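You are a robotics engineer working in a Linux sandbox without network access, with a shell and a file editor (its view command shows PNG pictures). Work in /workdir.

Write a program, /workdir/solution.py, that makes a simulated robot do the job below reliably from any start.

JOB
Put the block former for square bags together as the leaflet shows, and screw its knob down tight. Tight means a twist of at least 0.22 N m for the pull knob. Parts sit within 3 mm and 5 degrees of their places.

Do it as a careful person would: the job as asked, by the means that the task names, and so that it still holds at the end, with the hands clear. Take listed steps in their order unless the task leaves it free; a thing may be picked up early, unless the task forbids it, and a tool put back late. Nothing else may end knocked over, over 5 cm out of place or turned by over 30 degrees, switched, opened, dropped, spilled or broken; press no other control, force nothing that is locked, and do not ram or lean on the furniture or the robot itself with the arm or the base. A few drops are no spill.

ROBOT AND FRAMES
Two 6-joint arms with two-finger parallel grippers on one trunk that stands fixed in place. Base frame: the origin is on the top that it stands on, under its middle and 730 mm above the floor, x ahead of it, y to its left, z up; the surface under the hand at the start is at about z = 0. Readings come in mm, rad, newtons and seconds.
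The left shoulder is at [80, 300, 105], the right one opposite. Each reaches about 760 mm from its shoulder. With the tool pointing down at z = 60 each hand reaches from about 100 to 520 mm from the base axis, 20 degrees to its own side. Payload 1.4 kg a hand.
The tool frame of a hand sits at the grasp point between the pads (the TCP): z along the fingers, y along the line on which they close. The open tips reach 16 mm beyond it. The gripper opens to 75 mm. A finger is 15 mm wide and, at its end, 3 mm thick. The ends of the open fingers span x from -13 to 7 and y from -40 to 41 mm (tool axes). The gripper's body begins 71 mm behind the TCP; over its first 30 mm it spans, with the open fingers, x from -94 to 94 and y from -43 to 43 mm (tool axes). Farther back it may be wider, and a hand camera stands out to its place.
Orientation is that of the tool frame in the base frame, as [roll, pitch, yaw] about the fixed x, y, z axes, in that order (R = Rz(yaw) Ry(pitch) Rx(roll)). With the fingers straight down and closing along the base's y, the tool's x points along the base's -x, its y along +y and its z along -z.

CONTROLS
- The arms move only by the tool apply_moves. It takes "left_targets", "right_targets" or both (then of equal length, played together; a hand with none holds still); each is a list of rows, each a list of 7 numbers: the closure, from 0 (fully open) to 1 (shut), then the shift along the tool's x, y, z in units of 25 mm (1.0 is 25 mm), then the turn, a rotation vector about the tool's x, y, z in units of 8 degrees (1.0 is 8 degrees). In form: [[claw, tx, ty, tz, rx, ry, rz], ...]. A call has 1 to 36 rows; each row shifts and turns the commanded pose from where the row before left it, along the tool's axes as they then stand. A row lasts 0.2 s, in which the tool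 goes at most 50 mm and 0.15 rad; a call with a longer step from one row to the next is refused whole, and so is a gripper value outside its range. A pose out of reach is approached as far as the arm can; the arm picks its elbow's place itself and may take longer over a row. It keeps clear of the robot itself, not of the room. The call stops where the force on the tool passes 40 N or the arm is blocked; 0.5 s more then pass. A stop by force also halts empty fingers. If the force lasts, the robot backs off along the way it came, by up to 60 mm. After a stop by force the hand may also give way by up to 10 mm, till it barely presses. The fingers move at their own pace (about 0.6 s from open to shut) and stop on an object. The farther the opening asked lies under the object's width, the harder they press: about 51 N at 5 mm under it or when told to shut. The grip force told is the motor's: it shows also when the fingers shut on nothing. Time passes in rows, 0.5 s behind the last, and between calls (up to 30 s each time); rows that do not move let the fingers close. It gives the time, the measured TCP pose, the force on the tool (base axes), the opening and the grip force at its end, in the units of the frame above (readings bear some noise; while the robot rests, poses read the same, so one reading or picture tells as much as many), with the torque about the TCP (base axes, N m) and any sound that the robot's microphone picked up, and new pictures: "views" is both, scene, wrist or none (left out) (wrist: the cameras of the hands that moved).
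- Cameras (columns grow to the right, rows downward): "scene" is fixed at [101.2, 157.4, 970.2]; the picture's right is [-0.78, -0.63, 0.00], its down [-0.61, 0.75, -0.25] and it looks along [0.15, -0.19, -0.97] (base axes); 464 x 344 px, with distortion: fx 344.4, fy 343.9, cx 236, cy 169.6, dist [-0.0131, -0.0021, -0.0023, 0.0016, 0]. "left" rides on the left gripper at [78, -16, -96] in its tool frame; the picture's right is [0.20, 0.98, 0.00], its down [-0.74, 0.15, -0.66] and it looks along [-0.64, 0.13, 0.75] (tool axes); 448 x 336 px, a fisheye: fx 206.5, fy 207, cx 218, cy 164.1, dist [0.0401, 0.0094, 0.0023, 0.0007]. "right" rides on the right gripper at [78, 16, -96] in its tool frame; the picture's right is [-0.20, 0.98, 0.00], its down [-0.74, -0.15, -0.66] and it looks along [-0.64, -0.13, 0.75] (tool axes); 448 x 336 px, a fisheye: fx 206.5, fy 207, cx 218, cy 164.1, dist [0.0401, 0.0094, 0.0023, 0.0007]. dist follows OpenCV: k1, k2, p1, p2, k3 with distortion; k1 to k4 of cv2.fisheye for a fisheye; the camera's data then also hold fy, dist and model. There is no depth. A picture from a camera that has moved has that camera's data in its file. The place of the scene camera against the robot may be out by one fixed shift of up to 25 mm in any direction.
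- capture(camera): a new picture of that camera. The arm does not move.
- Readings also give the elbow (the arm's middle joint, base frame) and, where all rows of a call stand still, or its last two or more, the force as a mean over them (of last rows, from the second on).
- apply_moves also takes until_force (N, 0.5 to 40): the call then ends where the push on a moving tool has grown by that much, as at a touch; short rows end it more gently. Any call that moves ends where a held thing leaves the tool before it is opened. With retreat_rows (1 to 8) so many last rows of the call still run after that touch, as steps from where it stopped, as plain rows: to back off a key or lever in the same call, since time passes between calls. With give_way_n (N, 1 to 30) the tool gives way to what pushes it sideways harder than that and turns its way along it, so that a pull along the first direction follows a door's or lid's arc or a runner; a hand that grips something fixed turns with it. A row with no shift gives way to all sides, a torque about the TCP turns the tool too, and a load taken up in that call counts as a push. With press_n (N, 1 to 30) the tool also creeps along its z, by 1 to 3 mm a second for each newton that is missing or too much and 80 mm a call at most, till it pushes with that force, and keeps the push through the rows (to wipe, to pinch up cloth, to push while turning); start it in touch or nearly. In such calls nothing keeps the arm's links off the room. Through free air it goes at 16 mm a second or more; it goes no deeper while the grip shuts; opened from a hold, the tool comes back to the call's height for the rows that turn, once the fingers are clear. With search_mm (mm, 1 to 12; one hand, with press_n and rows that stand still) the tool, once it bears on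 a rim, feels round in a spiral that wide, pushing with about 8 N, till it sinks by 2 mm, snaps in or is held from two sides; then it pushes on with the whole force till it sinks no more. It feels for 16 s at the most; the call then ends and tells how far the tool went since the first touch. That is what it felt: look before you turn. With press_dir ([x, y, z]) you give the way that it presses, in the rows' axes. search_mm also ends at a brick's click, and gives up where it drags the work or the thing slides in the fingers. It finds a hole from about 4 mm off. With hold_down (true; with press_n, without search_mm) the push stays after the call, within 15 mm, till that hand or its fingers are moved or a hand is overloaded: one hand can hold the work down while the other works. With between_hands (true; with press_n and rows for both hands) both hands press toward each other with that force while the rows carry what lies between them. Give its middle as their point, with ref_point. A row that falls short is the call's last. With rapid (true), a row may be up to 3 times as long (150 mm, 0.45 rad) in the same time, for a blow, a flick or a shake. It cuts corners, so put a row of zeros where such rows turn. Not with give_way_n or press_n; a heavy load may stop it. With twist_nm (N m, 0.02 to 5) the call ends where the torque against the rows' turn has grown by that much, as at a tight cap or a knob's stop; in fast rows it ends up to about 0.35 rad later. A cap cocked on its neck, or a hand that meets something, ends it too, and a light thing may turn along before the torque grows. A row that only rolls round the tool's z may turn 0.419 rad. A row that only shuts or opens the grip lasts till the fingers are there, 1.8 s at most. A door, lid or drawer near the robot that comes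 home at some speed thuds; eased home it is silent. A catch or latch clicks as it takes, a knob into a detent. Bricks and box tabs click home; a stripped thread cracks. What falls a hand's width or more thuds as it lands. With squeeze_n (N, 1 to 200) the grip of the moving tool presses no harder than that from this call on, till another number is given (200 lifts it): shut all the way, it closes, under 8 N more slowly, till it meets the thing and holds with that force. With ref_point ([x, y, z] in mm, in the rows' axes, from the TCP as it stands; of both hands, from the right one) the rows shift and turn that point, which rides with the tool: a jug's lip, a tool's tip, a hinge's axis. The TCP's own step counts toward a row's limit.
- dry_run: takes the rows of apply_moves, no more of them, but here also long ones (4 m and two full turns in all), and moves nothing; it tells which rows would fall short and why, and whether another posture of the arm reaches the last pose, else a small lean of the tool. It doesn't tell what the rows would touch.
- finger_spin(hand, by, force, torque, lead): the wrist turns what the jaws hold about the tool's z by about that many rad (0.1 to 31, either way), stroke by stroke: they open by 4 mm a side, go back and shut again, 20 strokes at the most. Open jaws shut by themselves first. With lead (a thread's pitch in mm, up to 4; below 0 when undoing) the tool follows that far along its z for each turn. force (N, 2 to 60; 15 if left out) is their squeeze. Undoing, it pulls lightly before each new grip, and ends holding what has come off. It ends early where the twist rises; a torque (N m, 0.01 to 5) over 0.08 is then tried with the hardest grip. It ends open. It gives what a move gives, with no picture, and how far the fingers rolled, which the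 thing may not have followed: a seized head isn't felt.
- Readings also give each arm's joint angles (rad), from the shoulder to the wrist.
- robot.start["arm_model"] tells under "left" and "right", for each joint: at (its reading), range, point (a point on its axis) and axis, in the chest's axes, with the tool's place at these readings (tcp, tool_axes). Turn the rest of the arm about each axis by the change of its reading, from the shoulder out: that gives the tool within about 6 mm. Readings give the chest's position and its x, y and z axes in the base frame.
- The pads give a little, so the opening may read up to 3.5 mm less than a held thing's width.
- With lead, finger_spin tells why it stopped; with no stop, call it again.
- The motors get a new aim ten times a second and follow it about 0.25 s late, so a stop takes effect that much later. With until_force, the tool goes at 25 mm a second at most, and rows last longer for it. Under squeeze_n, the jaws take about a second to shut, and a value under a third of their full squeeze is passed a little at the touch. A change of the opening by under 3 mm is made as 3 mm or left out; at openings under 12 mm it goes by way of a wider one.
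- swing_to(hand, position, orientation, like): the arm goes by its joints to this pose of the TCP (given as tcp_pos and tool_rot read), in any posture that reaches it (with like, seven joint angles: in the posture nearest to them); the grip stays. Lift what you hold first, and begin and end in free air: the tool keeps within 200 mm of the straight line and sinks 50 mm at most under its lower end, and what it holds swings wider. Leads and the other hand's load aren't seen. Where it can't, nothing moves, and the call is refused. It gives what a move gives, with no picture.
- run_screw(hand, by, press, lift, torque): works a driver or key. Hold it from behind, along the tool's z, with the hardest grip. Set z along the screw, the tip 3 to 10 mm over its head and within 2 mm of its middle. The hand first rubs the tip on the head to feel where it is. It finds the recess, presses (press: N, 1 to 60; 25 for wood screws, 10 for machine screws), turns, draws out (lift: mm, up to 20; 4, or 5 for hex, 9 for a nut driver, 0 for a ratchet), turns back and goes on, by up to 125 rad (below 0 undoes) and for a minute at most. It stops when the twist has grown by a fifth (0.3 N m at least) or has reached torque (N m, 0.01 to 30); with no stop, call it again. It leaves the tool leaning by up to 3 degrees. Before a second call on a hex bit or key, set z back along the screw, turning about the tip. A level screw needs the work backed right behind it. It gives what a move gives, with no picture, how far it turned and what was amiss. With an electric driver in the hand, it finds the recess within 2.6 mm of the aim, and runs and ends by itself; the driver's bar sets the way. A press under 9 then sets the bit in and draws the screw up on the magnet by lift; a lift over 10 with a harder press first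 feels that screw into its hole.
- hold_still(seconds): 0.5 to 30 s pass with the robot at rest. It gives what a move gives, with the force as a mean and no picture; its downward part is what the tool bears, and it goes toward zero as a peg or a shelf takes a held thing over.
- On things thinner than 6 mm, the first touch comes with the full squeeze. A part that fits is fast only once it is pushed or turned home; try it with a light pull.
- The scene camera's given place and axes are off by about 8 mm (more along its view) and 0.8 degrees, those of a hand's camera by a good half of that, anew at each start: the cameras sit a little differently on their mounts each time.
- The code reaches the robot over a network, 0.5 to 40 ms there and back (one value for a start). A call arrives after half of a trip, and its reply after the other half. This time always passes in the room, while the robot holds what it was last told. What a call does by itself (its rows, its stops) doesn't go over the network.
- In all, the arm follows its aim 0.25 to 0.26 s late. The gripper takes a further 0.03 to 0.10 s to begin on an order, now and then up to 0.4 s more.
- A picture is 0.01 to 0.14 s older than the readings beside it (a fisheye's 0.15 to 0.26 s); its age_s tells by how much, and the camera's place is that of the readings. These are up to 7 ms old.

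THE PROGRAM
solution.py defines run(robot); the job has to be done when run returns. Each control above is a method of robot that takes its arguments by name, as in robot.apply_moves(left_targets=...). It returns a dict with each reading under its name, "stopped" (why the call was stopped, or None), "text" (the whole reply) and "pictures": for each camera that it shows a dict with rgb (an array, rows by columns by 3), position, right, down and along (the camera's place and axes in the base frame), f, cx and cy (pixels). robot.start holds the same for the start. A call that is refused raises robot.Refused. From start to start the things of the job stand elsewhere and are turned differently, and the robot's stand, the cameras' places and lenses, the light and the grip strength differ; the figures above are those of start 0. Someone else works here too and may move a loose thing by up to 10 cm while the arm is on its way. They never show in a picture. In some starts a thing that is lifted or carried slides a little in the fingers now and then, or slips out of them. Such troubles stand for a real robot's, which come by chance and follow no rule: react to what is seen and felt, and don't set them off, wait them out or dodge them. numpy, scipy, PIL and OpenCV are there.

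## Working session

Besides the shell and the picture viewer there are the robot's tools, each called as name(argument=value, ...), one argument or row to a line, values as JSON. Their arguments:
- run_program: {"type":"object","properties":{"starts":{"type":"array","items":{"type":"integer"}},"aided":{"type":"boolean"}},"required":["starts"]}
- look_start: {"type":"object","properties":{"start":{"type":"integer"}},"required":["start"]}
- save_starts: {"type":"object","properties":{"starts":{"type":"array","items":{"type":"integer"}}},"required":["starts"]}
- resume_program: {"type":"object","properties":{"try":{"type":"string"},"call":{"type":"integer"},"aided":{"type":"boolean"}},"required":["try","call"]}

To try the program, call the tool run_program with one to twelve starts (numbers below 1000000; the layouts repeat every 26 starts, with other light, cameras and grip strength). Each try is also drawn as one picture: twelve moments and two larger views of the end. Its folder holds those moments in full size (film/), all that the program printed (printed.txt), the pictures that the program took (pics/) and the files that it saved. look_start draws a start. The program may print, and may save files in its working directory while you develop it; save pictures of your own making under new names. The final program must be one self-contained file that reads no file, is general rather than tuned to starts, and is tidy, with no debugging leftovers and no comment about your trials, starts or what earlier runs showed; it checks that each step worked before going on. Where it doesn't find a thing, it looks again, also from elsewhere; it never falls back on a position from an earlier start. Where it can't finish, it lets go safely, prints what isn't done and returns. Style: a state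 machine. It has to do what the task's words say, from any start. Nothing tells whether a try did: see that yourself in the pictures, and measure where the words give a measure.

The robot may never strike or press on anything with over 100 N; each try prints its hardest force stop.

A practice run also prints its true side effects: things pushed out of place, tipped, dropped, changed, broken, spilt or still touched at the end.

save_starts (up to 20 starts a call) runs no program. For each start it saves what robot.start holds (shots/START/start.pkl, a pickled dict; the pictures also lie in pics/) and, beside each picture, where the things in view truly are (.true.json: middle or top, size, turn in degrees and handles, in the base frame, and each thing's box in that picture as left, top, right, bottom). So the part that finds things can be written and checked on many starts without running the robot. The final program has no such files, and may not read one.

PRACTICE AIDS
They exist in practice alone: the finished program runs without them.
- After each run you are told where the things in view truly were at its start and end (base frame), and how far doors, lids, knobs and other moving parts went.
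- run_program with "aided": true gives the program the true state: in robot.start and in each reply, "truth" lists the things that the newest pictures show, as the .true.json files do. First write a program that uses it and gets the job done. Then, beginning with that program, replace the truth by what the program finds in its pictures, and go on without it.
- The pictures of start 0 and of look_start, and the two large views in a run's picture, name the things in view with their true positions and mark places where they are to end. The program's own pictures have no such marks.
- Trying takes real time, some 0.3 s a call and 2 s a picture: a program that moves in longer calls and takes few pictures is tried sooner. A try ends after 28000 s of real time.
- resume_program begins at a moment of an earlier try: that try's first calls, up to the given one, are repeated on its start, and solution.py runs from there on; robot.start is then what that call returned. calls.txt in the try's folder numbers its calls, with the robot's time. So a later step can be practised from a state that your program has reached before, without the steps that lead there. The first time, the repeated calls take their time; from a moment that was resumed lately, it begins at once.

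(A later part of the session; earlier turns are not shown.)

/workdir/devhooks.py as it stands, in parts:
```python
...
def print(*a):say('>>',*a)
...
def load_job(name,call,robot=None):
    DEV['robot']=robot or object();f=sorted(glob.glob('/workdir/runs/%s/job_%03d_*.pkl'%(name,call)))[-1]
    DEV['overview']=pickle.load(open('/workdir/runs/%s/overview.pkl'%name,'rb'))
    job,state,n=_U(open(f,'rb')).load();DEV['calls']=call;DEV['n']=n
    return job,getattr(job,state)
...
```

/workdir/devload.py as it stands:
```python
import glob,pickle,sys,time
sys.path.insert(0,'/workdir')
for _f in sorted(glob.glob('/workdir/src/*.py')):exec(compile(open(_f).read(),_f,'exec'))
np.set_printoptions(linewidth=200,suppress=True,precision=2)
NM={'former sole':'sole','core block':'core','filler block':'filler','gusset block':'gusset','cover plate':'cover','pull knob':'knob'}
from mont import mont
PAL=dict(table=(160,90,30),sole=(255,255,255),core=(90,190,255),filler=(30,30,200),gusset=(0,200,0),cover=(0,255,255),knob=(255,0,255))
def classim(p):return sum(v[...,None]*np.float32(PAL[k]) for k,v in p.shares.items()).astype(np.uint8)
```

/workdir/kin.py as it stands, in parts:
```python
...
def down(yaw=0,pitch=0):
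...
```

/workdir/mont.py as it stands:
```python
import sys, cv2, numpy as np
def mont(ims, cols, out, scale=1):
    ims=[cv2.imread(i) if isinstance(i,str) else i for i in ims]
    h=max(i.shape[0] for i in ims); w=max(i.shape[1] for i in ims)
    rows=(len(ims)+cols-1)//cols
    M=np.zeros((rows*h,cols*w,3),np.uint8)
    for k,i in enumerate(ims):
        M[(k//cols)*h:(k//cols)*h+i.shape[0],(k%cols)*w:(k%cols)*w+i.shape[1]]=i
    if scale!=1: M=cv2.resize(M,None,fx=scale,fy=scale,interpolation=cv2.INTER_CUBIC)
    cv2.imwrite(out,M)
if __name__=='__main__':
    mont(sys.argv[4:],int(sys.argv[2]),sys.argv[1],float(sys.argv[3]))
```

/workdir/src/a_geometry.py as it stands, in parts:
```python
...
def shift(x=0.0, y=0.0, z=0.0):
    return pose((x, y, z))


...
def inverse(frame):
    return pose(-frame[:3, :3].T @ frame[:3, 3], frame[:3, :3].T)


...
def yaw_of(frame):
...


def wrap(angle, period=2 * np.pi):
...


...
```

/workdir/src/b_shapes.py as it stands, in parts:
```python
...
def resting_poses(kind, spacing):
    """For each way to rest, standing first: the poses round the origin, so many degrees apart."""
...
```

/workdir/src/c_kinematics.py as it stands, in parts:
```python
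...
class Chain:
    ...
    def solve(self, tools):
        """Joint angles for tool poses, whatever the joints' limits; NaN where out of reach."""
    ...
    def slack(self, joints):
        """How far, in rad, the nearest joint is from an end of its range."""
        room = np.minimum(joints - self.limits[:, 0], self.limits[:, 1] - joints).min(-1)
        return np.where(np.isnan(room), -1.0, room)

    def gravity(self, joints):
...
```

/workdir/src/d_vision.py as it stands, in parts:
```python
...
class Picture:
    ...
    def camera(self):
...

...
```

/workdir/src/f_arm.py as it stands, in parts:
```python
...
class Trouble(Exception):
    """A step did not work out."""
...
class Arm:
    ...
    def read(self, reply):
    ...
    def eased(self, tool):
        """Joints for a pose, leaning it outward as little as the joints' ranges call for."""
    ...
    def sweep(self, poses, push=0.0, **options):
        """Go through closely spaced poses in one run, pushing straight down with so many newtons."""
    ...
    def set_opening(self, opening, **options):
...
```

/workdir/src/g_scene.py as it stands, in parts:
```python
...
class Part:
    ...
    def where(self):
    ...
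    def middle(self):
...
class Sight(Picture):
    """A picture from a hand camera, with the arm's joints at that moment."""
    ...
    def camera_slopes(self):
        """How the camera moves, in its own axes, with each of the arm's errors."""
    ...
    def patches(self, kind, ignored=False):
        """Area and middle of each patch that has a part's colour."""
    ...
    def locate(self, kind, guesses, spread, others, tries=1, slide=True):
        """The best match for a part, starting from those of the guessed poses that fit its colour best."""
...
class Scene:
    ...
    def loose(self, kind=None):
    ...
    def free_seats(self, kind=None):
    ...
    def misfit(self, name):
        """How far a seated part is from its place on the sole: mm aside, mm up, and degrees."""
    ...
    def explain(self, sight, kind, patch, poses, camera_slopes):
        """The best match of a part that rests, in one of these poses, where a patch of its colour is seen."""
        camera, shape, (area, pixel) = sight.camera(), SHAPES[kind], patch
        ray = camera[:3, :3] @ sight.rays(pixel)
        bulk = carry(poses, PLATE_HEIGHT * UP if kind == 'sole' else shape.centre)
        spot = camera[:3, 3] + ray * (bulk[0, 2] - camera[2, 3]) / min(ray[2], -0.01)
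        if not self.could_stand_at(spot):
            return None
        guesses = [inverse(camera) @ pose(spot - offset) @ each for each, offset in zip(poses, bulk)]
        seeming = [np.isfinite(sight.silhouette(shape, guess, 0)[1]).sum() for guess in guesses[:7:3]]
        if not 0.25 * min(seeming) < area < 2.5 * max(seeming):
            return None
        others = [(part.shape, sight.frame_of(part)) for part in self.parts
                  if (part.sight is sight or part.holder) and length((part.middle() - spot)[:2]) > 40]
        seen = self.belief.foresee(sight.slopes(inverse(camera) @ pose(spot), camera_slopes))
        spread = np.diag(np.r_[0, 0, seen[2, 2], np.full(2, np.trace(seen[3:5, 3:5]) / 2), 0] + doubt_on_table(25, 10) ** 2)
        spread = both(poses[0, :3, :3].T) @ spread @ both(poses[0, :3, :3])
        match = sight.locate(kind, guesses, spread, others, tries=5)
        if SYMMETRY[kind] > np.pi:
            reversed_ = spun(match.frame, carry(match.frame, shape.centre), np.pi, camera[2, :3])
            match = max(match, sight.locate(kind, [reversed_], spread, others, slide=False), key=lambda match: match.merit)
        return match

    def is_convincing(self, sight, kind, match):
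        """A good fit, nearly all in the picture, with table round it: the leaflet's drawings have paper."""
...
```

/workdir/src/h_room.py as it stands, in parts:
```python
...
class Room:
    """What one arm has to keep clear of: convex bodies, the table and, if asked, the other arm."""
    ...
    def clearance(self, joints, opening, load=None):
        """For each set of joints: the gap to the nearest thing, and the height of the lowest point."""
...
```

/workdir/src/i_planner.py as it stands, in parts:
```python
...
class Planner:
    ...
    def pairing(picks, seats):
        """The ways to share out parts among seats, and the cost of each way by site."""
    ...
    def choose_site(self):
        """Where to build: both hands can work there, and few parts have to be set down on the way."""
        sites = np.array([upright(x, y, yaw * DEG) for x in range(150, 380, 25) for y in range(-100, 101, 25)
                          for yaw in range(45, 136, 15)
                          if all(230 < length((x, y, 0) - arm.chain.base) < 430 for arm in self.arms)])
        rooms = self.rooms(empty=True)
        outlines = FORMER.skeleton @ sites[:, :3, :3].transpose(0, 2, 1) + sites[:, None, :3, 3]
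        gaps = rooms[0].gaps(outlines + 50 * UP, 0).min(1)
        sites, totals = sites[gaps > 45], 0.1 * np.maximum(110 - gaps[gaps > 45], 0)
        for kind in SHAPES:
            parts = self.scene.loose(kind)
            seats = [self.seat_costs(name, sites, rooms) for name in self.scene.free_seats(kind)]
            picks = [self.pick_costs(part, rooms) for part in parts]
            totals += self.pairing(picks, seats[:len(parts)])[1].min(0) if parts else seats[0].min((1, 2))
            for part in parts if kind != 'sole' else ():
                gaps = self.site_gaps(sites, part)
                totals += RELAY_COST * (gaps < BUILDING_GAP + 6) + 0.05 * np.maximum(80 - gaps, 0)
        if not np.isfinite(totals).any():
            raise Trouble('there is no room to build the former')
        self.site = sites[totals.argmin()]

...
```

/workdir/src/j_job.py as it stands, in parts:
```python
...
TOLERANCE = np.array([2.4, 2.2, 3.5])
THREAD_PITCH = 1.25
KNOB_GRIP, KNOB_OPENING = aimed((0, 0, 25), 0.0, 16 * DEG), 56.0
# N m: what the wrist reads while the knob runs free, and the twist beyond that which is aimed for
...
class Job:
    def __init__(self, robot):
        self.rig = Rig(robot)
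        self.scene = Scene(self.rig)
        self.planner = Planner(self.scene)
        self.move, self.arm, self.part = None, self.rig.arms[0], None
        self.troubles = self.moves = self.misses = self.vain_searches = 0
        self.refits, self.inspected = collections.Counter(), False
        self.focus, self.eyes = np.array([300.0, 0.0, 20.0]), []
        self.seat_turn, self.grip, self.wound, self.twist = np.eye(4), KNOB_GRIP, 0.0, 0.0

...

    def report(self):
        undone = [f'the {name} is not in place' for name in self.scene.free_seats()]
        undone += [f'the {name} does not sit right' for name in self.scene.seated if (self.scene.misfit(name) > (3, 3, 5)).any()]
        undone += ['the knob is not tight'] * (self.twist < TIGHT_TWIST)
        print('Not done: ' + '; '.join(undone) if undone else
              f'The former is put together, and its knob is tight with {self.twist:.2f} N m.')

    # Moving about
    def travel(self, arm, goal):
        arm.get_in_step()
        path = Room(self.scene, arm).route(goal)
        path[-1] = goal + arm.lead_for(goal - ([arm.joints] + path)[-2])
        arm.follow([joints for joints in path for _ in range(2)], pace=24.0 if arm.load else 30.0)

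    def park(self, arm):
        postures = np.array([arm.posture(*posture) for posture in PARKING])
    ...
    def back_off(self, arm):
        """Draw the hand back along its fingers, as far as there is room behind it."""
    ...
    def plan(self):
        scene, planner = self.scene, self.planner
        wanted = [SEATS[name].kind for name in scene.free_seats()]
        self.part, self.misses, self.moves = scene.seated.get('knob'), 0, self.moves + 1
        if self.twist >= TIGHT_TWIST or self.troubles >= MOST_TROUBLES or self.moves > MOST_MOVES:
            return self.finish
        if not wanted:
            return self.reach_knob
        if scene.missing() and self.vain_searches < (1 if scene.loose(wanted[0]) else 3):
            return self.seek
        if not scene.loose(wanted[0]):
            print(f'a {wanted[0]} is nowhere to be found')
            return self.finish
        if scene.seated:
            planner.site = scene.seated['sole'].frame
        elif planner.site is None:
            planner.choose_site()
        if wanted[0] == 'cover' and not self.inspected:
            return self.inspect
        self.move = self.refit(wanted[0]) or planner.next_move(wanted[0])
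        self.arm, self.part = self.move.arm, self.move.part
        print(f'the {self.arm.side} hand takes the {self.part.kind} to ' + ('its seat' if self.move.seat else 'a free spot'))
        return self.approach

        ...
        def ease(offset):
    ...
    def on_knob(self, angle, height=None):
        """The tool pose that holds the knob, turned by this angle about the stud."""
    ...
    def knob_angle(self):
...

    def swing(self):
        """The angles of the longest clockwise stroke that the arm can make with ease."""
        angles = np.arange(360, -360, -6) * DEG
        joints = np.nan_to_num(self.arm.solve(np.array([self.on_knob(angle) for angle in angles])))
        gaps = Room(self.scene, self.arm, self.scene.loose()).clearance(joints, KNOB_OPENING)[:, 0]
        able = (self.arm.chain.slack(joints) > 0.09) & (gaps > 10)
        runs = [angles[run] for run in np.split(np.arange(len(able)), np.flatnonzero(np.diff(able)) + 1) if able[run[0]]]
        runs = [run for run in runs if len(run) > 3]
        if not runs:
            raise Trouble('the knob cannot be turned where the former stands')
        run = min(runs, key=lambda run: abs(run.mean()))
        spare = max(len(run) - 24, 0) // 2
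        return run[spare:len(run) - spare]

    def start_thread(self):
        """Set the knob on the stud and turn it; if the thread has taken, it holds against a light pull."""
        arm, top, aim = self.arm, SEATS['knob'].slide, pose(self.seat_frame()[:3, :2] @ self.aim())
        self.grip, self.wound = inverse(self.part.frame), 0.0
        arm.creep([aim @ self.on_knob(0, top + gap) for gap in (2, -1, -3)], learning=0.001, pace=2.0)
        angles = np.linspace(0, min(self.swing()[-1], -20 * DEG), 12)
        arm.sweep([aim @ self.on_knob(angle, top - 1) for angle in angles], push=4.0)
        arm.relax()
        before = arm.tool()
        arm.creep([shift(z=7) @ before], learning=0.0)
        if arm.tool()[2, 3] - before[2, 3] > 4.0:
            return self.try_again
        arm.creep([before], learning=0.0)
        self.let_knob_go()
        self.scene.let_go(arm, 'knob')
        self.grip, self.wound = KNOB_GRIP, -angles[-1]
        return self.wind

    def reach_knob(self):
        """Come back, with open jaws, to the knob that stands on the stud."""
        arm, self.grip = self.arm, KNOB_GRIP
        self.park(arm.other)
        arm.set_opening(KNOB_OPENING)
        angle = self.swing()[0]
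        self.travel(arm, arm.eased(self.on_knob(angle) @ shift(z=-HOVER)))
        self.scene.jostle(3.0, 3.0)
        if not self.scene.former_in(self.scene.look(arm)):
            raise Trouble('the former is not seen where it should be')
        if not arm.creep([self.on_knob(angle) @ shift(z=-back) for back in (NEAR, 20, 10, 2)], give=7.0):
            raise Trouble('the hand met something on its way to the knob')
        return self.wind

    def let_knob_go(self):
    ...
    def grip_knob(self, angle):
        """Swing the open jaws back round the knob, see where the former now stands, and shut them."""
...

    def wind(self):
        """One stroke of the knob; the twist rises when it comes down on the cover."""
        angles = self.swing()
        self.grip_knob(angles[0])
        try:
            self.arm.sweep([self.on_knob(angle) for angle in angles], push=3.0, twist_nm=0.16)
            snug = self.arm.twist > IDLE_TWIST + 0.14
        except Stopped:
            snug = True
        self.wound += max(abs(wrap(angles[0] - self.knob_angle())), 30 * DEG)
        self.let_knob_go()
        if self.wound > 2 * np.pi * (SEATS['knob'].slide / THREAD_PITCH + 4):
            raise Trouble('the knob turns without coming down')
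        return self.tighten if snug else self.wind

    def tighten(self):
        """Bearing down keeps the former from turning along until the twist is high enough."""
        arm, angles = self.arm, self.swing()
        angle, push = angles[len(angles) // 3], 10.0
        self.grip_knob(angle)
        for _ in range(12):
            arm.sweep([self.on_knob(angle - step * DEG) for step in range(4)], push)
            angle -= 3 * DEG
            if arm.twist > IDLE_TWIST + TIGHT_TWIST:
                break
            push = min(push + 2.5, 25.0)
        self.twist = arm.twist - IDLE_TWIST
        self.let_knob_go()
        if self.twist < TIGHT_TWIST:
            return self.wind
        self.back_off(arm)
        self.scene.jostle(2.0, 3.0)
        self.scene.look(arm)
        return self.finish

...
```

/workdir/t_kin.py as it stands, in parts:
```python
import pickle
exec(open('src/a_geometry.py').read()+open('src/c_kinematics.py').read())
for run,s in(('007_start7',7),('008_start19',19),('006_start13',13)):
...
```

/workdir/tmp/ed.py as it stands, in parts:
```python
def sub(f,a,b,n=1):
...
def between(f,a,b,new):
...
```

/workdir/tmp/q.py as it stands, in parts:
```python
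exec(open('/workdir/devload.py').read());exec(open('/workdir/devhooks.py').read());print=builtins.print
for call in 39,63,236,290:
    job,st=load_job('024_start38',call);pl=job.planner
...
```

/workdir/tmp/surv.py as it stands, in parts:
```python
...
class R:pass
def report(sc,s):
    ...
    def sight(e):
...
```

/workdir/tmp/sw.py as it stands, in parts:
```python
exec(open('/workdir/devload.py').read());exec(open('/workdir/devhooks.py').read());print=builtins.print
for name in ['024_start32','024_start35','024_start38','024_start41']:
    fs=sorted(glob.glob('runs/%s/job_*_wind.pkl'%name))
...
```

```bash
cd /workdir && sed -i 's/for call in 39,63,236,290/for call in 37,62,236,290/' tmp/q.py && OMP_NUM_THREADS=1 python3 tmp/q.py; ls -la tmp/m.jpg
```

```text
37 [ 200. -100.] 119.99999999999999
62 [ 200.16 -105.96] -60.355880412644204
236 [ 201.19 -107.77] -60.66464446518334
   left [ 0.41  0.   -0.91] [-0.03  0.57  0.47  0.35] [85.09 12.33 12.43 31.42]
   left [ 0.48  0.   -0.87] [-0.03  0.75  0.65  0.55] [85.09 12.35 12.4  31.42]
   left [ 0.57  0.   -0.82] [0.44 0.94 0.86 0.76] [50.73 -0.54 12.42 31.42]
   left [ 0.71  0.   -0.71] [0.81 1.25 1.18 1.09] [ 52.45 -20.27   6.6   24.94]
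   left [-0.41  0.   -0.91] [-0.03 -0.03 -0.03 -0.03] [85.09 85.09 85.09 85.09]
   left [-0.48  0.   -0.87] [-0.03 -0.03 -0.03 -0.03] [85.09 85.09 85.09 85.09]
   left [-0.57  0.   -0.82] [-0.03 -0.03 -0.03 -0.03] [85.09 85.09 85.09 85.09]
   left [-0.71  0.   -0.71] [-0.03 -0.03 -0.03 -0.03] [85.09 85.09 85.09 85.09]
   right [ 0.41  0.   -0.91] [-0.22  0.17  0.06 -0.09] [63.21 12.2  12.28 31.44]
   right [ 0.48  0.   -0.87] [-0.26  0.09  0.02 -0.14] [63.36 12.21 12.26 31.44]
   right [ 0.57  0.   -0.82] [-0.32 -0.01 -0.09 -0.2 ] [63.69 -0.67 12.28 31.44]
   right [ 0.71  0.   -0.71] [-0.43 -0.18 -0.28 -0.35] [ 64.59 -20.44   6.43  24.7 ]
   right [-0.41  0.   -0.91] [-0.08  0.36  0.19  0.03] [63.21 12.32 14.05 38.8 ]
   right [-0.48  0.   -0.87] [-0.1   0.34  0.16 -0.  ] [63.36 12.33 16.14 38.72]
   right [-0.57  0.   -0.82] [-0.14  0.31  0.12 -0.05] [63.69 12.33 18.44 39.88]
   right [-0.71  0.   -0.71] [-0.22  0.18  0.03 -0.15] [64.59 12.32 22.39 48.62]
290 [ 201.04 -107.08] -60.29284884407424
   left [ 0.41  0.   -0.91] [-0.03  0.58  0.48  0.36] [85.54 12.02 12.07 31.42]
   left [ 0.48  0.   -0.87] [0.08 0.75 0.66 0.56] [52.35 11.54 12.09 31.42]
   left [ 0.57  0.   -0.82] [0.45 0.95 0.86 0.77] [50.08 -1.79 12.09 31.4 ]
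   left [ 0.71  0.   -0.71] [0.81 1.26 1.18 1.1 ] [ 52.16 -20.74   6.08  24.02]
   left [-0.41  0.   -0.91] [-0.03 -0.03 -0.03 -0.03] [85.54 85.54 85.54 85.54]
   left [-0.48  0.   -0.87] [-0.03 -0.03 -0.03 -0.03] [85.54 85.54 85.54 85.54]
   left [-0.57  0.   -0.82] [-0.03 -0.03 -0.03 -0.03] [85.54 85.54 85.54 85.54]
   left [-0.71  0.   -0.71] [-0.03 -0.03 -0.03 -0.03] [85.54 85.54 85.54 85.54]
   right [ 0.41  0.   -0.91] [-0.22  0.17  0.06 -0.09] [63.21 11.99 12.07 31.44]
   right [ 0.48  0.   -0.87] [-0.26  0.09  0.02 -0.14] [63.36 11.97 12.08 31.44]
   right [ 0.57  0.   -0.82] [-0.32 -0.01 -0.09 -0.2 ] [63.69 -0.55 12.1  31.44]
   right [ 0.71  0.   -0.71] [-0.43 -0.18 -0.27 -0.35] [ 64.59 -20.19   6.63  24.7 ]
   right [-0.41  0.   -0.91] [-0.09  0.36  0.19  0.03] [63.21 12.1  14.4  39.09]
   right [-0.48  0.   -0.87] [-0.1   0.34  0.16 -0.  ] [63.36 12.08 16.48 39.1 ]
   right [-0.57  0.   -0.82] [-0.14  0.31  0.12 -0.05] [63.69 12.14 18.8  40.26]
   right [-0.71  0.   -0.71] [-0.22  0.18  0.03 -0.15] [64.59 12.09 22.73 49.  ]
-rw-r--r-- 1 agent agent 419448 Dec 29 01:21 tmp/m.jpg
```

View /workdir/tmp/m.jpg

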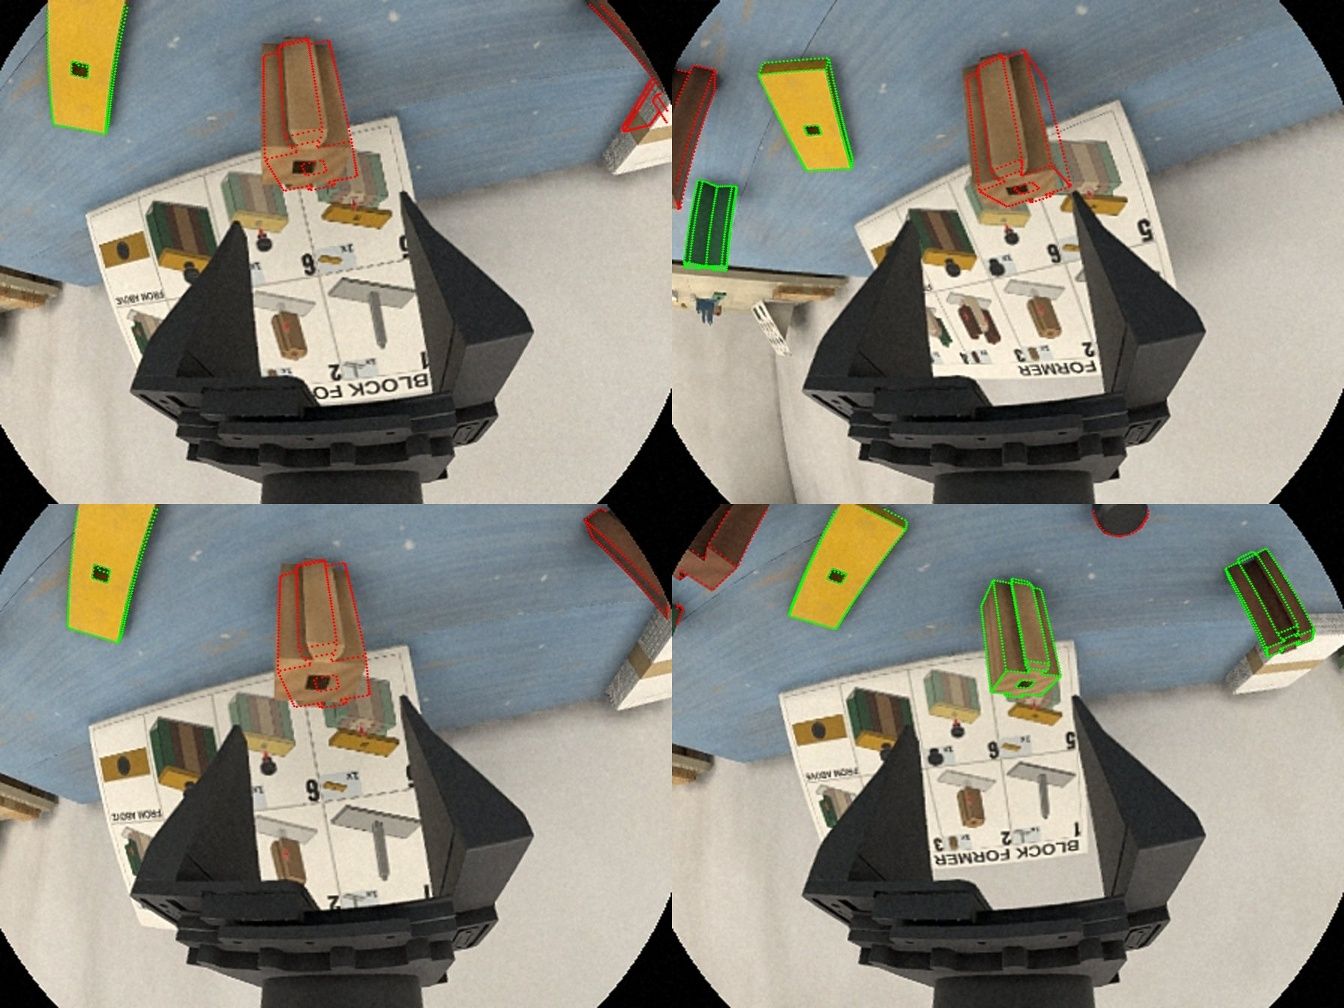

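```bash
cd /workdir && cat > tmp/rp.py <<'E'
exec(open('/workdir/devload.py').read());exec(open('/workdir/devhooks.py').read());print=builtins.print
def say(*a):print(*a)
def sight_of(job,run,n,side):
    d=pickle.load(open('/workdir/runs/%s/look_%03d.pkl'%(run,n),'rb'));arm=[a for a in job.rig.arms if a.side[0]==side][0]
    arm.told_tool=Picture(d['pic'],arm.cast).told_pose@inverse(arm.told_mount);arm.joints=arm.chain.solve(arm.told_tool);arm.opening=d['opening']
    return Sight(arm,d['pic']),d
E
cat > tmp/q.py <<'E'
exec(open('/workdir/tmp/rp.py').read())
job,st=load_job('024_start35',63);sc=job.scene
s,d=sight_of(job,'024_start35',18,'r')
core=sc.loose('core')[0];print(core.middle(),yaw_of(core.frame)/DEG,np.sqrt(np.diag(sc.belief.spread)[core.slot])*[1,1,1,57,57,57],[ (t['centre'],t['yaw']) for t in d['truth'] if 'core' in t['name']])
cs=s.camera_slopes()
for p in s.patches('core'):
    m=sc.explain(s,'core',p,resting_poses('core',15)[0],cs)
    print(p,m and (m.support,m.colour,m.merit,(s.camera()@m.frame)[:3,3],yaw_of(s.camera()@m.frame)/DEG,sc.is_convincing(s,'core',m)))
cv2.imwrite('tmp/m.png',cv2.resize(classim(s),None,fx=2,fy=2))
print(sc.leaflet[:3,3],yaw_of(sc.leaflet)/DEG)
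E
OMP_NUM_THREADS=1 python3 tmp/q.py
```

```text
[494.53 -46.04  49.95] -9.164509330368741 [2.7  4.05 0.1  0.05 0.05 0.72] [([484.0, -51.0, 50.0], 151.0)]
(np.int32(5039), (np.float64(201.0), np.float64(78.0))) (np.float64(0.5483674470283483), np.float64(0.8628806438491), np.float64(0.964394665156757), array([495.66, -51.01,  -5.5 ]), np.float64(49.25192139706218), False)
(np.int32(289), (np.float64(430.0), np.float64(87.0))) None
(np.int32(161), (np.float64(236.0), np.float64(128.0))) None
(np.int32(73), (np.float64(121.0), np.float64(143.0))) None
(np.int32(369), (np.float64(175.0), np.float64(146.0))) None
(np.int32(168), (np.float64(125.0), np.float64(159.0))) None
(np.int32(331), (np.float64(15.0), np.float64(199.0))) None
(np.int32(474), (np.float64(193.0), np.float64(224.0))) None
[ 663. -195.    0.] -95.90000000000005
```

```bash
cd /workdir && cat src/d_vision.py
```

```text
# ----------------------------------------------------------------------------
# Pictures, and fitting a shape's edges to them
# ----------------------------------------------------------------------------
# Mean and spread of redness, blueness and brightness, once the camera's cast is taken out
COLOURS = {'table': ((-0.13, 0.10, 4.72), (0.035, 0.028, 0.3)), 'sole': ((0.0, -0.01, 4.9), (0.025, 0.04, 0.3)),
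           'core': ((0.20, -0.32, 4.4), (0.04, 0.06, 0.4)), 'filler': ((0.31, -0.21, 3.8), (0.07, 0.07, 0.42)),
           'gusset': ((-0.48, -0.27, 4.0), (0.12, 0.1, 0.45)), 'cover': ((0.22, -1.05, 4.6), (0.05, 0.22, 0.4)),
           'knob': ((-0.03, 0.03, 3.6), (0.06, 0.05, 0.42))}


def hues_of(rgb):
    red, green, blue = np.log(cv2.GaussianBlur(rgb.astype(np.float32), (0, 0), 0.6) + 6).transpose(2, 0, 1)
    return np.stack([red - green, blue - green, (red + green + blue) / 3], -1)


def colour_cast(rgb):
    """How a camera's colours are off, judged by the blue table top, which has to be in the picture."""
    hues = hues_of(rgb).reshape(-1, 3)
    hues = hues[(hues[:, 2] > np.median(hues[:, 2]) - 0.3) & (hues[:, 1] > -0.08)]
    blueness = hues[:, 1] - hues[:, 0]
    table = hues[np.abs(blueness - np.percentile(blueness, 88) + 0.02) < 0.07]
    return np.median(table, axis=0) - COLOURS['table'][0]


def colour_shares(hues):
    """For each known colour, how likely each pixel is to show it."""
    odds = {name: (1 + (((hues - np.float32(mean)) / np.float32(spread)) ** 2).sum(-1) / 5) ** -4 / np.prod(spread)
            for name, (mean, spread) in COLOURS.items()}
    total = sum(odds.values()) + 0.5
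    return {name: (value / total).astype(np.float32) for name, value in odds.items()}


class Picture:
    def __init__(self, data, cast):
        rgb = data['rgb'].astype(np.float32)
        self.height, self.width = rgb.shape[:2]
        self.focal = np.array([data['f'], data.get('fy', data['f'])])
        self.middle = np.array([data['cx'], data['cy']])
        self.lens = np.array(data.get('dist', [0.0] * 5))
        self.fisheye = data.get('model') == 'fisheye'
        u, _, v = np.linalg.svd(np.array([data['right'], data['down'], data['along']]).T)
        self.told_pose = pose(data['position'], u @ v)
        unlit = (cv2.blur(rgb.max(2), (3, 3)) < 9).astype(np.uint8)
        rows, columns = np.indices(unlit.shape)
        unlit[np.hypot(columns - self.middle[0], rows - self.middle[1]) < 0.45 * self.width] = 0
        unlit *= self.fisheye
        self.usable = self.open_view = cv2.erode(1 - unlit, np.ones((7, 7), np.uint8), borderValue=0) > 0
        self.pixel_rays = self.rays(np.stack([columns, rows], -1))
        self.shares = colour_shares(hues_of(rgb) - np.float32(cast))
        grey = rgb.mean(2, keepdims=True)
        self.tones = np.concatenate([grey, 1.5 * (rgb - grey)], 2) * np.float32(np.exp(-cast[2]))

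    def camera(self):
        return self.told_pose

    def project(self, points):
        """Pixels of points given in the camera's frame."""
        k = self.lens
        if self.fisheye:
            aside = np.maximum(np.hypot(points[..., 0], points[..., 1]), 1e-9)
            angle = np.minimum(np.arctan2(aside, points[..., 2]), 1.7)
            a2 = angle * angle
            bent = angle * (1 + a2 * (k[0] + a2 * (k[1] + a2 * (k[2] + a2 * k[3]))))
            return points[..., :2] * (bent / aside)[..., None] * self.focal + self.middle
        flat = points[..., :2] / np.maximum(points[..., 2:], 1e-3)
        r2 = np.minimum((flat * flat).sum(-1, keepdims=True), 1.5)
        return flat * (1 + r2 * (k[0] + r2 * k[1])) * self.focal + self.middle

    def rays(self, pixels):
        """Unit rays through pixels, in the camera's frame."""
        flat = (np.asarray(pixels, float) - self.middle) / self.focal
        bent = np.maximum(np.linalg.norm(flat, axis=-1), 1e-9)
        k, size = self.lens, bent
        for _ in range(8):
            a2 = size * size
            size = bent / (1 + a2 * (k[0] + a2 * (k[1] + self.fisheye * a2 * (k[2] + a2 * k[3]))))
        angle = size if self.fisheye else np.arctan(size)
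        return np.concatenate([flat * (np.sin(angle) / bent)[..., None], np.cos(angle)[..., None]], -1)

    def inside(self, pixels):
        column, row = np.round(pixels[..., 0]).astype(int), np.round(pixels[..., 1]).astype(int)
        within = (column >= 0) & (column < self.width) & (row >= 0) & (row < self.height)
        return within & self.usable[np.clip(row, 0, self.height - 1), np.clip(column, 0, self.width - 1)]

    def look_up(self, image, pixels):
        """The values of an image at pixels; NaN outside the open view."""
        columns = np.clip(np.round(pixels[..., 0]), 0, self.width - 1).astype(int)
        rows = np.clip(np.round(pixels[..., 1]), 0, self.height - 1).astype(int)
        return np.where(self.open_view[rows, columns], image[rows, columns], np.nan)

    def window(self, shape, frame, pad):
        """The rows and columns in which a shape may show."""
        pixels = self.project(carry(frame, shape.skeleton))
        low = np.clip(pixels.min(0) - pad - 2, 0, (self.width, self.height)).astype(int)
        high = np.clip(pixels.max(0) + pad + 3, 0, (self.width, self.height)).astype(int)
        return slice(low[1], high[1]), slice(low[0], high[0])

    def silhouette(self, shape, frame, pad):
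        """A window round a shape, and the shape's distance at each of its pixels."""
        window = self.window(shape, frame, pad)
        return window, self.depth_map([(shape, frame)], window)[window]

    def depth_map(self, bodies, window=(slice(0, 10 ** 4),) * 2):
        depth = np.full((self.height, self.width), np.inf)
        for shape, frame in bodies:
            part = tuple(slice(max(a.start, b.start), min(a.stop, b.stop))
                         for a, b in zip(window, self.window(shape, frame, 0)))
            rays = self.pixel_rays[part]
            if rays.size:
                found = shape.entry(-frame[:3, :3].T @ frame[:3, 3], rays.reshape(-1, 3) @ frame[:3, :3])
                depth[part] = np.minimum(depth[part], found.reshape(rays.shape[:2]))
        return depth


def sample(image, pixels):
    grid = pixels.astype(np.float32).reshape(len(pixels), -1, 2)
    values = cv2.remap(image, grid[..., 0], grid[..., 1], cv2.INTER_LINEAR, borderMode=cv2.BORDER_REPLICATE)
    return values.reshape(pixels.shape[:-1] + image.shape[2:])


def hit_distance(rays, bodies, grow=0.0):
    """How far rays from the camera go before they meet one of the (shape, pose) bodies."""
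    nearest = np.full(len(rays), np.inf)
    for shape, frame in bodies:
        centre = carry(frame, shape.centre)
        size = np.linalg.norm(rays, axis=1)
        close = np.linalg.norm(np.cross(rays, centre), axis=1) < (shape.radius + grow + 1) * size
        if close.any():
            eye = -frame[:3, :3].T @ frame[:3, 3]
            nearest[close] = np.minimum(nearest[close], shape.entry(eye, rays[close] @ frame[:3, :3], grow))
    return nearest


class EdgeView:
    """The edge points of a shape that a camera sees, with their pixels, normals and weights."""

    def __init__(self, picture, shape, frame, others):
        points, along = carry(frame, shape.points), shape.along @ frame[:3, :3].T
        pixels = picture.project(points)
        tangent = (picture.project(points + 0.5 * along) - pixels) / 0.5
        scale = np.linalg.norm(tangent, axis=1)
        seen = picture.inside(pixels) & (scale > 0.12)
        seen[seen] = hit_distance(points[seen], [(shape, frame)], -0.12) > 1
        aside = np.cross(points[seen], along[seen])
        aside *= 0.2 / np.linalg.norm(aside, axis=1, keepdims=True)
        outline = seen.copy()
        outline[seen] = np.isinf(np.maximum(*[hit_distance(points[seen] + side * aside, [(shape, frame)])
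                                              for side in (1, -1)]))
        if shape.outline_only:
            seen &= outline
        seen[seen] = hit_distance(points[seen], others, -0.1) > 1
        seen[seen] = hit_distance(points[seen], others, 1.5) > 1 - 4 / np.linalg.norm(points[seen], axis=1)
        self.local, self.pixels, self.outline = shape.points[seen], pixels[seen], outline[seen]
        self.tangent = tangent[seen] / scale[seen, None]
        self.normal = np.stack([-self.tangent[:, 1], self.tangent[:, 0]], 1)
        offset = self.pixels[None] - self.pixels[:, None]
        across = np.abs((offset * self.normal[:, None]).sum(2))
        beside = np.abs((offset * self.tangent[:, None]).sum(2)) < 0.5 + 1.5 * scale[seen][None]
        parallel, owner = np.abs(self.tangent @ self.tangent.T), shape.owner[seen]
        rival = beside & (owner[None] != owner[:, None]) & (parallel > 0.85) & ((across > 0.35) | (parallel < 0.997))
        room = np.where(rival, across, 99).min(1, initial=99)
        self.room = np.where(self.outline, np.maximum(room, 6), room)
        self.weight = np.where(room > 2.5, 1, np.where(self.outline, 0.4, 0.04)) * np.minimum(scale[seen], 1.3)


def find_steps(image, view, reach):
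    """Offset along its normal, and strength, of the colour step nearest each edge point."""
    offsets = np.arange(-reach - 1.5, reach + 1.6, 0.5)
    lines = view.pixels[:, None] + offsets[None, :, None] * view.normal[:, None]
    profile = sum(sample(image, lines + side * view.tangent[:, None]) for side in (-1.0, 0.0, 1.0)) / 3
    profile = profile.reshape(len(lines), len(offsets), -1)
    slope = np.linalg.norm(profile[:, 4:] + profile[:, 3:-1] - profile[:, 1:-3] - profile[:, :-4], axis=2) / 2
    where = offsets[3:-3]
    left, mid, right = slope[:, :-2], slope[:, 1:-1], slope[:, 2:]
    width = np.clip(0.5 * view.room, 1.0, 0.7 * reach)[:, None]
    merit = np.where((mid >= left) & (mid > right), mid * np.exp(-0.5 * (where / width) ** 2), 0)
    best = merit.argmax(1)
    pick = np.arange(len(best)), best
    bend = np.minimum(left[pick] - 2 * mid[pick] + right[pick], -1e-6)
    found = where[best] + 0.5 * np.clip(0.5 * (left[pick] - right[pick]) / bend, -1, 1)
    return found, np.where(merit[pick] > 0, mid[pick], 0)


def edge_slopes(picture, frame, local, normal):
    """How each edge pixel moves along its normal with a step of the shape, in the shape's axes."""
    points = carry(frame, local)
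    pixels = picture.project(points)
    push = np.stack([((picture.project(points + 0.05 * axis) - pixels) * normal).sum(1) / 0.05
                     for axis in frame[:3, :3].T], 1)
    return np.hstack([push, np.cross(local, push)]), pixels


class Match:
    """The pose of a shape that best fits the edges in a picture, near a guess of known spread."""

    def __init__(self, picture, shape, guess, spread, start, others, reaches):
        self.frame, self.support, self.surprise = start, 0.0, 0.0
        self.range = length(carry(start, shape.centre))
        prior = np.linalg.inv(spread)
        for reach in reaches:
            self.view = view = EdgeView(picture, shape, self.frame, others)
            if view.weight.sum() < 3:
                return
            offset, strength = find_steps(picture.tones, view, reach)
            found = view.pixels + offset[:, None] * view.normal
            self.clarity = strength ** 2 / (strength ** 2 + 9 ** 2)
            for sweep in range(3):
                slopes, pixels = edge_slopes(picture, self.frame, view.local, view.normal)
                self.miss = miss = ((found - pixels) * view.normal).sum(1)
                width = max(0.4, reach / (2.5 + 1.5 * sweep))
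                weight = view.weight * self.clarity / (1 + (miss / width) ** 2) / max(0.5, reach / 4) ** 2
                information, pull = slopes.T @ (slopes * weight[:, None]), slopes.T @ (weight * miss)
                home = step_between(self.frame, guess)
                self.frame = self.frame @ nudge(np.linalg.solve(information + prior, pull + prior @ home))
        counts = view.weight * np.where(view.outline, 1, 0.5)
        expected = np.where(view.outline, 1, 0.25 + 0.75 * self.clarity)
        self.support = counts @ (self.clarity / (1 + (miss / 0.8) ** 4)) / (counts @ expected)
        sight_line = self.frame[:3, :3].T @ carry(self.frame, shape.centre)
        floor = np.diag(np.r_[np.full(3, 0.0012 * self.range), np.full(3, (0.1 + 0.001 * self.range) * DEG)] ** 2)
        floor[:3, :3] += np.outer(sight_line, sight_line) * 0.004 ** 2
        soften = np.linalg.inv(np.eye(6) + information @ floor)
        self.information, self.rest = soften @ information, soften @ -prior @ step_between(self.frame, guess)
        self.pull = self.pull_toward(guess)
        self.surprise = step_between(guess, self.frame) @ np.linalg.solve(spread + floor, step_between(guess, self.frame))

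    def pull_toward(self, frame):
        return self.rest + self.information @ step_between(frame, self.frame)
```

```bash
cd /workdir && cat tmp/ed.py && cat > tmp/e1.py <<'E'
exec(open('tmp/ed.py').read())
sub('g_scene','''        match = sight.locate(kind, guesses, spread, others, tries=5)
''','''        match = sight.locate(kind, guesses, spread, others, tries=5)
        if match.colour > 0.6 and match.support < 0.78:
            match = sight.locate(kind, guesses, spread, others, tries=len(guesses))
''')
sub('c_kinematics','''        """How far, in rad, the nearest joint is from an end of its range."""
        room = np.minimum(joints - self.limits[:, 0], self.limits[:, 1] - joints).min(-1)
        return np.where(np.isnan(room), -1.0, room)
''','''        """How far, in rad, the nearest joint is from an end of its range; a nearly straight elbow has little left."""
        room = np.minimum(joints - self.limits[:, 0], self.limits[:, 1] - joints).min(-1)
        room = np.minimum(room, (self.limits[2, 1] - joints[..., 2]) ** 2 / 3)
        return np.where(np.isnan(room), -1.0, room)
''')
sub('i_planner','''            totals += self.pairing(picks, seats[:len(parts)])[1].min(0) if parts else seats[0].min((1, 2))
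''','''            totals += self.pairing(picks, seats[:len(parts)])[1].min(0) if parts else 0
            totals += sum(RELAY_COST * np.maximum(seat.min((1, 2)) - 1.5, 0) for seat in seats)
''')
between('j_job','    def swing(self):','    def start_thread','''    def strokes(self, arm):
        """The clockwise strokes, as runs of angles, that an arm can make with ease."""
        angles = np.arange(360, -360, -6) * DEG
        joints = np.nan_to_num(arm.solve(np.array([self.on_knob(angle) for angle in angles])))
        gaps = Room(self.scene, arm, self.scene.loose(), with_other=False).clearance(joints, KNOB_OPENING)[:, 0]
        able = (arm.chain.slack(joints) > 0.09) & (gaps > 10)
        return [angles[run] for run in np.split(np.arange(len(able)), np.flatnonzero(np.diff(able)) + 1) if able[run[0]]]

    def longest_stroke(self):
        options = [(arm, run) for arm in (self.arm, self.arm.other) for run in self.strokes(arm) if len(run) > 5]
        if not options:
            raise Trouble('the knob cannot be turned where the former stands')
        return max(options, key=lambda option: min(len(option[1]), STROKE))

    def swing(self):
        """The middle part of the stroke in which the hand now is."""
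        now = self.knob_angle()
        run = min(self.strokes(self.arm), key=lambda run: np.abs(run - now).min(), default=np.array([now]))
        spare = max(len(run) - STROKE, 0) // 2
        return run[spare:len(run) - spare]

''')
between('j_job','    def reach_knob(self):','        self.travel(arm, arm.eased(self.on_knob(angle) @ shift(z=-HOVER)))','''    def reach_knob(self):
        """Come back, with open jaws, to the knob that stands on the stud."""
        self.grip = KNOB_GRIP
        self.arm, angles = self.longest_stroke()
        arm, angle = self.arm, angles[len(angles) // 2]
        self.park(arm.other)
        arm.set_opening(KNOB_OPENING)
''')
between('j_job','    def wind(self):','        self.let_knob_go()\n        if self.wound >','''    def wind(self):
        """One stroke of the knob; once the wrist's friction has built up, more twist means that it is down."""
        arm, angles = self.arm, self.swing()
        if len(angles) <= min(len(self.longest_stroke()[1]), STROKE) / 2:
            self.back_off(arm)
            return self.reach_knob
        self.grip_knob(angles[0])
        try:
            for run, options in ((angles[:3], {}), (angles[2:], {'twist_nm': 0.14})):
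                arm.sweep([self.on_knob(angle) for angle in run], push=3.0, **options)
                snug = arm.twist > IDLE_TWIST + 0.14
                if snug:
                    break
        except Stopped:
            snug = True
        self.wound += max(abs(wrap(angles[0] - self.knob_angle())), 15 * DEG)
''')
sub('j_job','''        for _ in range(12):
            arm.sweep([self.on_knob(angle - step * DEG) for step in range(4)], push)
            angle -= 3 * DEG
            if arm.twist > IDLE_TWIST + TIGHT_TWIST:
                break
''','''        for count in range(12):
            arm.sweep([self.on_knob(angle - step * DEG) for step in range(4)], push)
            angle -= 3 * DEG
            if arm.twist > IDLE_TWIST + TIGHT_TWIST or count > 3 and arm.twist < IDLE_TWIST + 0.08:
                break
''')
sub('j_job','''THREAD_PITCH = 1.25
''','''# mm by which the knob comes down in a turn, and the most steps of 6 degrees in one stroke
THREAD_PITCH, STROKE = 1.25, 24
''')
between('j_job','    def report(self):','    # Moving about','''    def report(self):
        scene = self.scene
        undone = [f'the {name} is not in place' for name in scene.free_seats()]
        undone += [f'the {name} does not sit right' for name in self.askew]
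        if self.twist < TIGHT_TWIST or scene.misfit('knob')[1] > 3:
            undone.append('the knob is not screwed down tight')
        print('Not done: ' + '; '.join(undone) if undone else
              f'The former is put together, and its knob is tight with {self.twist:.2f} N m.')

''')
sub('j_job','''        if not wanted:
            return self.reach_knob
''','''        if not wanted:
            return self.reach_knob
        self.askew = [name for name in scene.seated if (scene.misfit(name) > (3, 3, 5)).any()]
''')
sub('j_job','self.refits, self.inspected = collections.Counter(), False','self.refits, self.askew, self.inspected = collections.Counter(), [], False')
E
python3 tmp/e1.py && OMP_NUM_THREADS=1 python3 tmp/q.py | head -2; cat tmp/plan.py | head -40
```

```text
def sub(f,a,b,n=1):
    s=open(f).read();assert s.count(a)>=1,(f,a);assert n==0 or s.count(a)==n,(f,a,s.count(a));open(f,'w').write(s.replace(a,b))
def between(f,a,b,new):
    s=open(f).read();assert s.count(a)==1,(f,a,s.count(a));i=s.index(a);j=s.index(b,i+1) if b else len(s);open(f,'w').write(s[:i]+new+s[j:])
exec(open('/workdir/tmp/surv.py').read().split("if __name__")[0])
D=pickle.load(open('runs/011_start0/log.pkl','rb'))
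def make(s):
    r=R();r.start=D['start'];rig=Rig(r);sc=Scene(rig)
    for a in rig.arms:a.joints=a.posture(-35,230,335,42)
    sc.cluttered[:]=False
    for t in LAY[s]:
        F=upright(*t['centre'][:2],t['yaw']*DEG)
        if t['name']=='leaflet':sc.leaflet=F;sc.wall=F@shift(y=130)
        elif t['name'] in NM:p=Part(NM[t['name']],F);rig.belief.enrol(p,doubt_on_table(1,1));sc.parts.append(p)
        else:sc.cluttered|=(np.abs(carry(inverse(F),TABLE_CELLS))[...,:2]<(135,105)).all(-1)
    return rig,sc
def desc(g):
    z=g.tool[:3,2];return 'l%.0f%s%s'%(np.degrees(np.arccos(-z[2]))*-np.sign(g.tool[2,0]),'x' if abs(g.tool[0,1])>.7 else '','n' if g.opening-g.width<14 else '')
def go(s):
    rig,sc=make(s);P=Planner(sc);t=time.time();out=[]
    try:
        P.choose_site();out.append('site %s %.0f (%.1fs)'%(P.site[:2,3],yaw_of(P.site)/DEG,time.time()-t))
        for _ in range(25):
            todo=[x.kind for n,x in SEATS.items() if n not in sc.seated]
            if not todo:break
            m=P.next_move(todo[0]);c=P.pick_costs(m.part)[rig.arms.index(m.arm),[g is m.grasp for g in grasps_for(m.part.kind)].index(True)]
            out.append('%s%s:%s%s c%.0f'%('' if m.seat else 'RELAY ',m.part.kind[:3],m.arm.side[0],desc(m.grasp),c))
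            if m.seat:m.part.frame=P.site@SEATS[m.seat].place;m.part.seat=m.seat;sc.seated[m.seat]=m.part
            else:m.part.frame=m.spot
    except Trouble as e:out.append('TROUBLE '+str(e))
    print(s,' | '.join(out),'%.0fs'%(time.time()-t),flush=True)
if __name__=='__main__':
    from multiprocessing import Pool
    Pool(2).map(go,[int(a) for a in sys.argv[1:]] or range(26),1)Traceback (most recent call last):
  File "/workdir/tmp/e1.py", line 2, in <module>
    sub('g_scene','''        match = sight.locate(kind, guesses, spread, others, tries=5)
    ~~~^^^^^^^^^^^^^^^^^^^^^^^^^^^^^^^^^^^^^^^^^^^^^^^^^^^^^^^^^^^^^^^^^^^^^^^^^^^^^^^^^^
    ''','''        match = sight.locate(kind, guesses, spread, others, tries=5)
    ^^^^^^^^^^^^^^^^^^^^^^^^^^^^^^^^^^^^^^^^^^^^^^^^^^^^^^^^^^^^^^^^^^^^^^^^^^^
            if match.colour > 0.6 and match.support < 0.78:
            ^^^^^^^^^^^^^^^^^^^^^^^^^^^^^^^^^^^^^^^^^^^^^^^
                match = sight.locate(kind, guesses, spread, others, tries=len(guesses))
                ^^^^^^^^^^^^^^^^^^^^^^^^^^^^^^^^^^^^^^^^^^^^^^^^^^^^^^^^^^^^^^^^^^^^^^^
    ''')
    ^^^^
  File "<string>", line 2, in sub
FileNotFoundError: [Errno 2] No such file or directory: 'g_scene'
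```

```bash
cd /workdir && cat > tmp/ed.py <<'E'
def _p(f):return f if '.' in f else '/workdir/src/%s.py'%f
def sub(f,a,b,n=1):
    f=_p(f);s=open(f).read();assert s.count(a)>=1,(f,a);assert n==0 or s.count(a)==n,(f,a,s.count(a));open(f,'w').write(s.replace(a,b))
def between(f,a,b,new):
    f=_p(f);s=open(f).read();assert s.count(a)==1,(f,a,s.count(a));i=s.index(a);j=s.index(b,i+1) if b else len(s);open(f,'w').write(s[:i]+new+s[j:])
E
python3 tmp/e1.py && OMP_NUM_THREADS=1 python3 tmp/q.py | head -2; OMP_NUM_THREADS=1 python3 tmp/plan.py | cut -c1-260 | sort -n
```

```text
[494.53 -46.04  49.95] -9.164509330368741 [2.7  4.05 0.1  0.05 0.05 0.72] [([484.0, -51.0, 50.0], 151.0)]
(np.int32(5039), (np.float64(201.0), np.float64(78.0))) (np.float64(0.8625382599585186), np.float64(0.8795856766001855), np.float64(1.3017667241463948), array([488.16, -50.89,  -0.31]), np.float64(151.22594860829267), True)Traceback (most recent call last):
  File "/workdir/tmp/plan.py", line 2, in <module>
    D=pickle.load(open('runs/011_start0/log.pkl','rb'))
                  ~~~~^^^^^^^^^^^^^^^^^^^^^^^^^^^^^^^^
FileNotFoundError: [Errno 2] No such file or directory: 'runs/011_start0/log.pkl'
```

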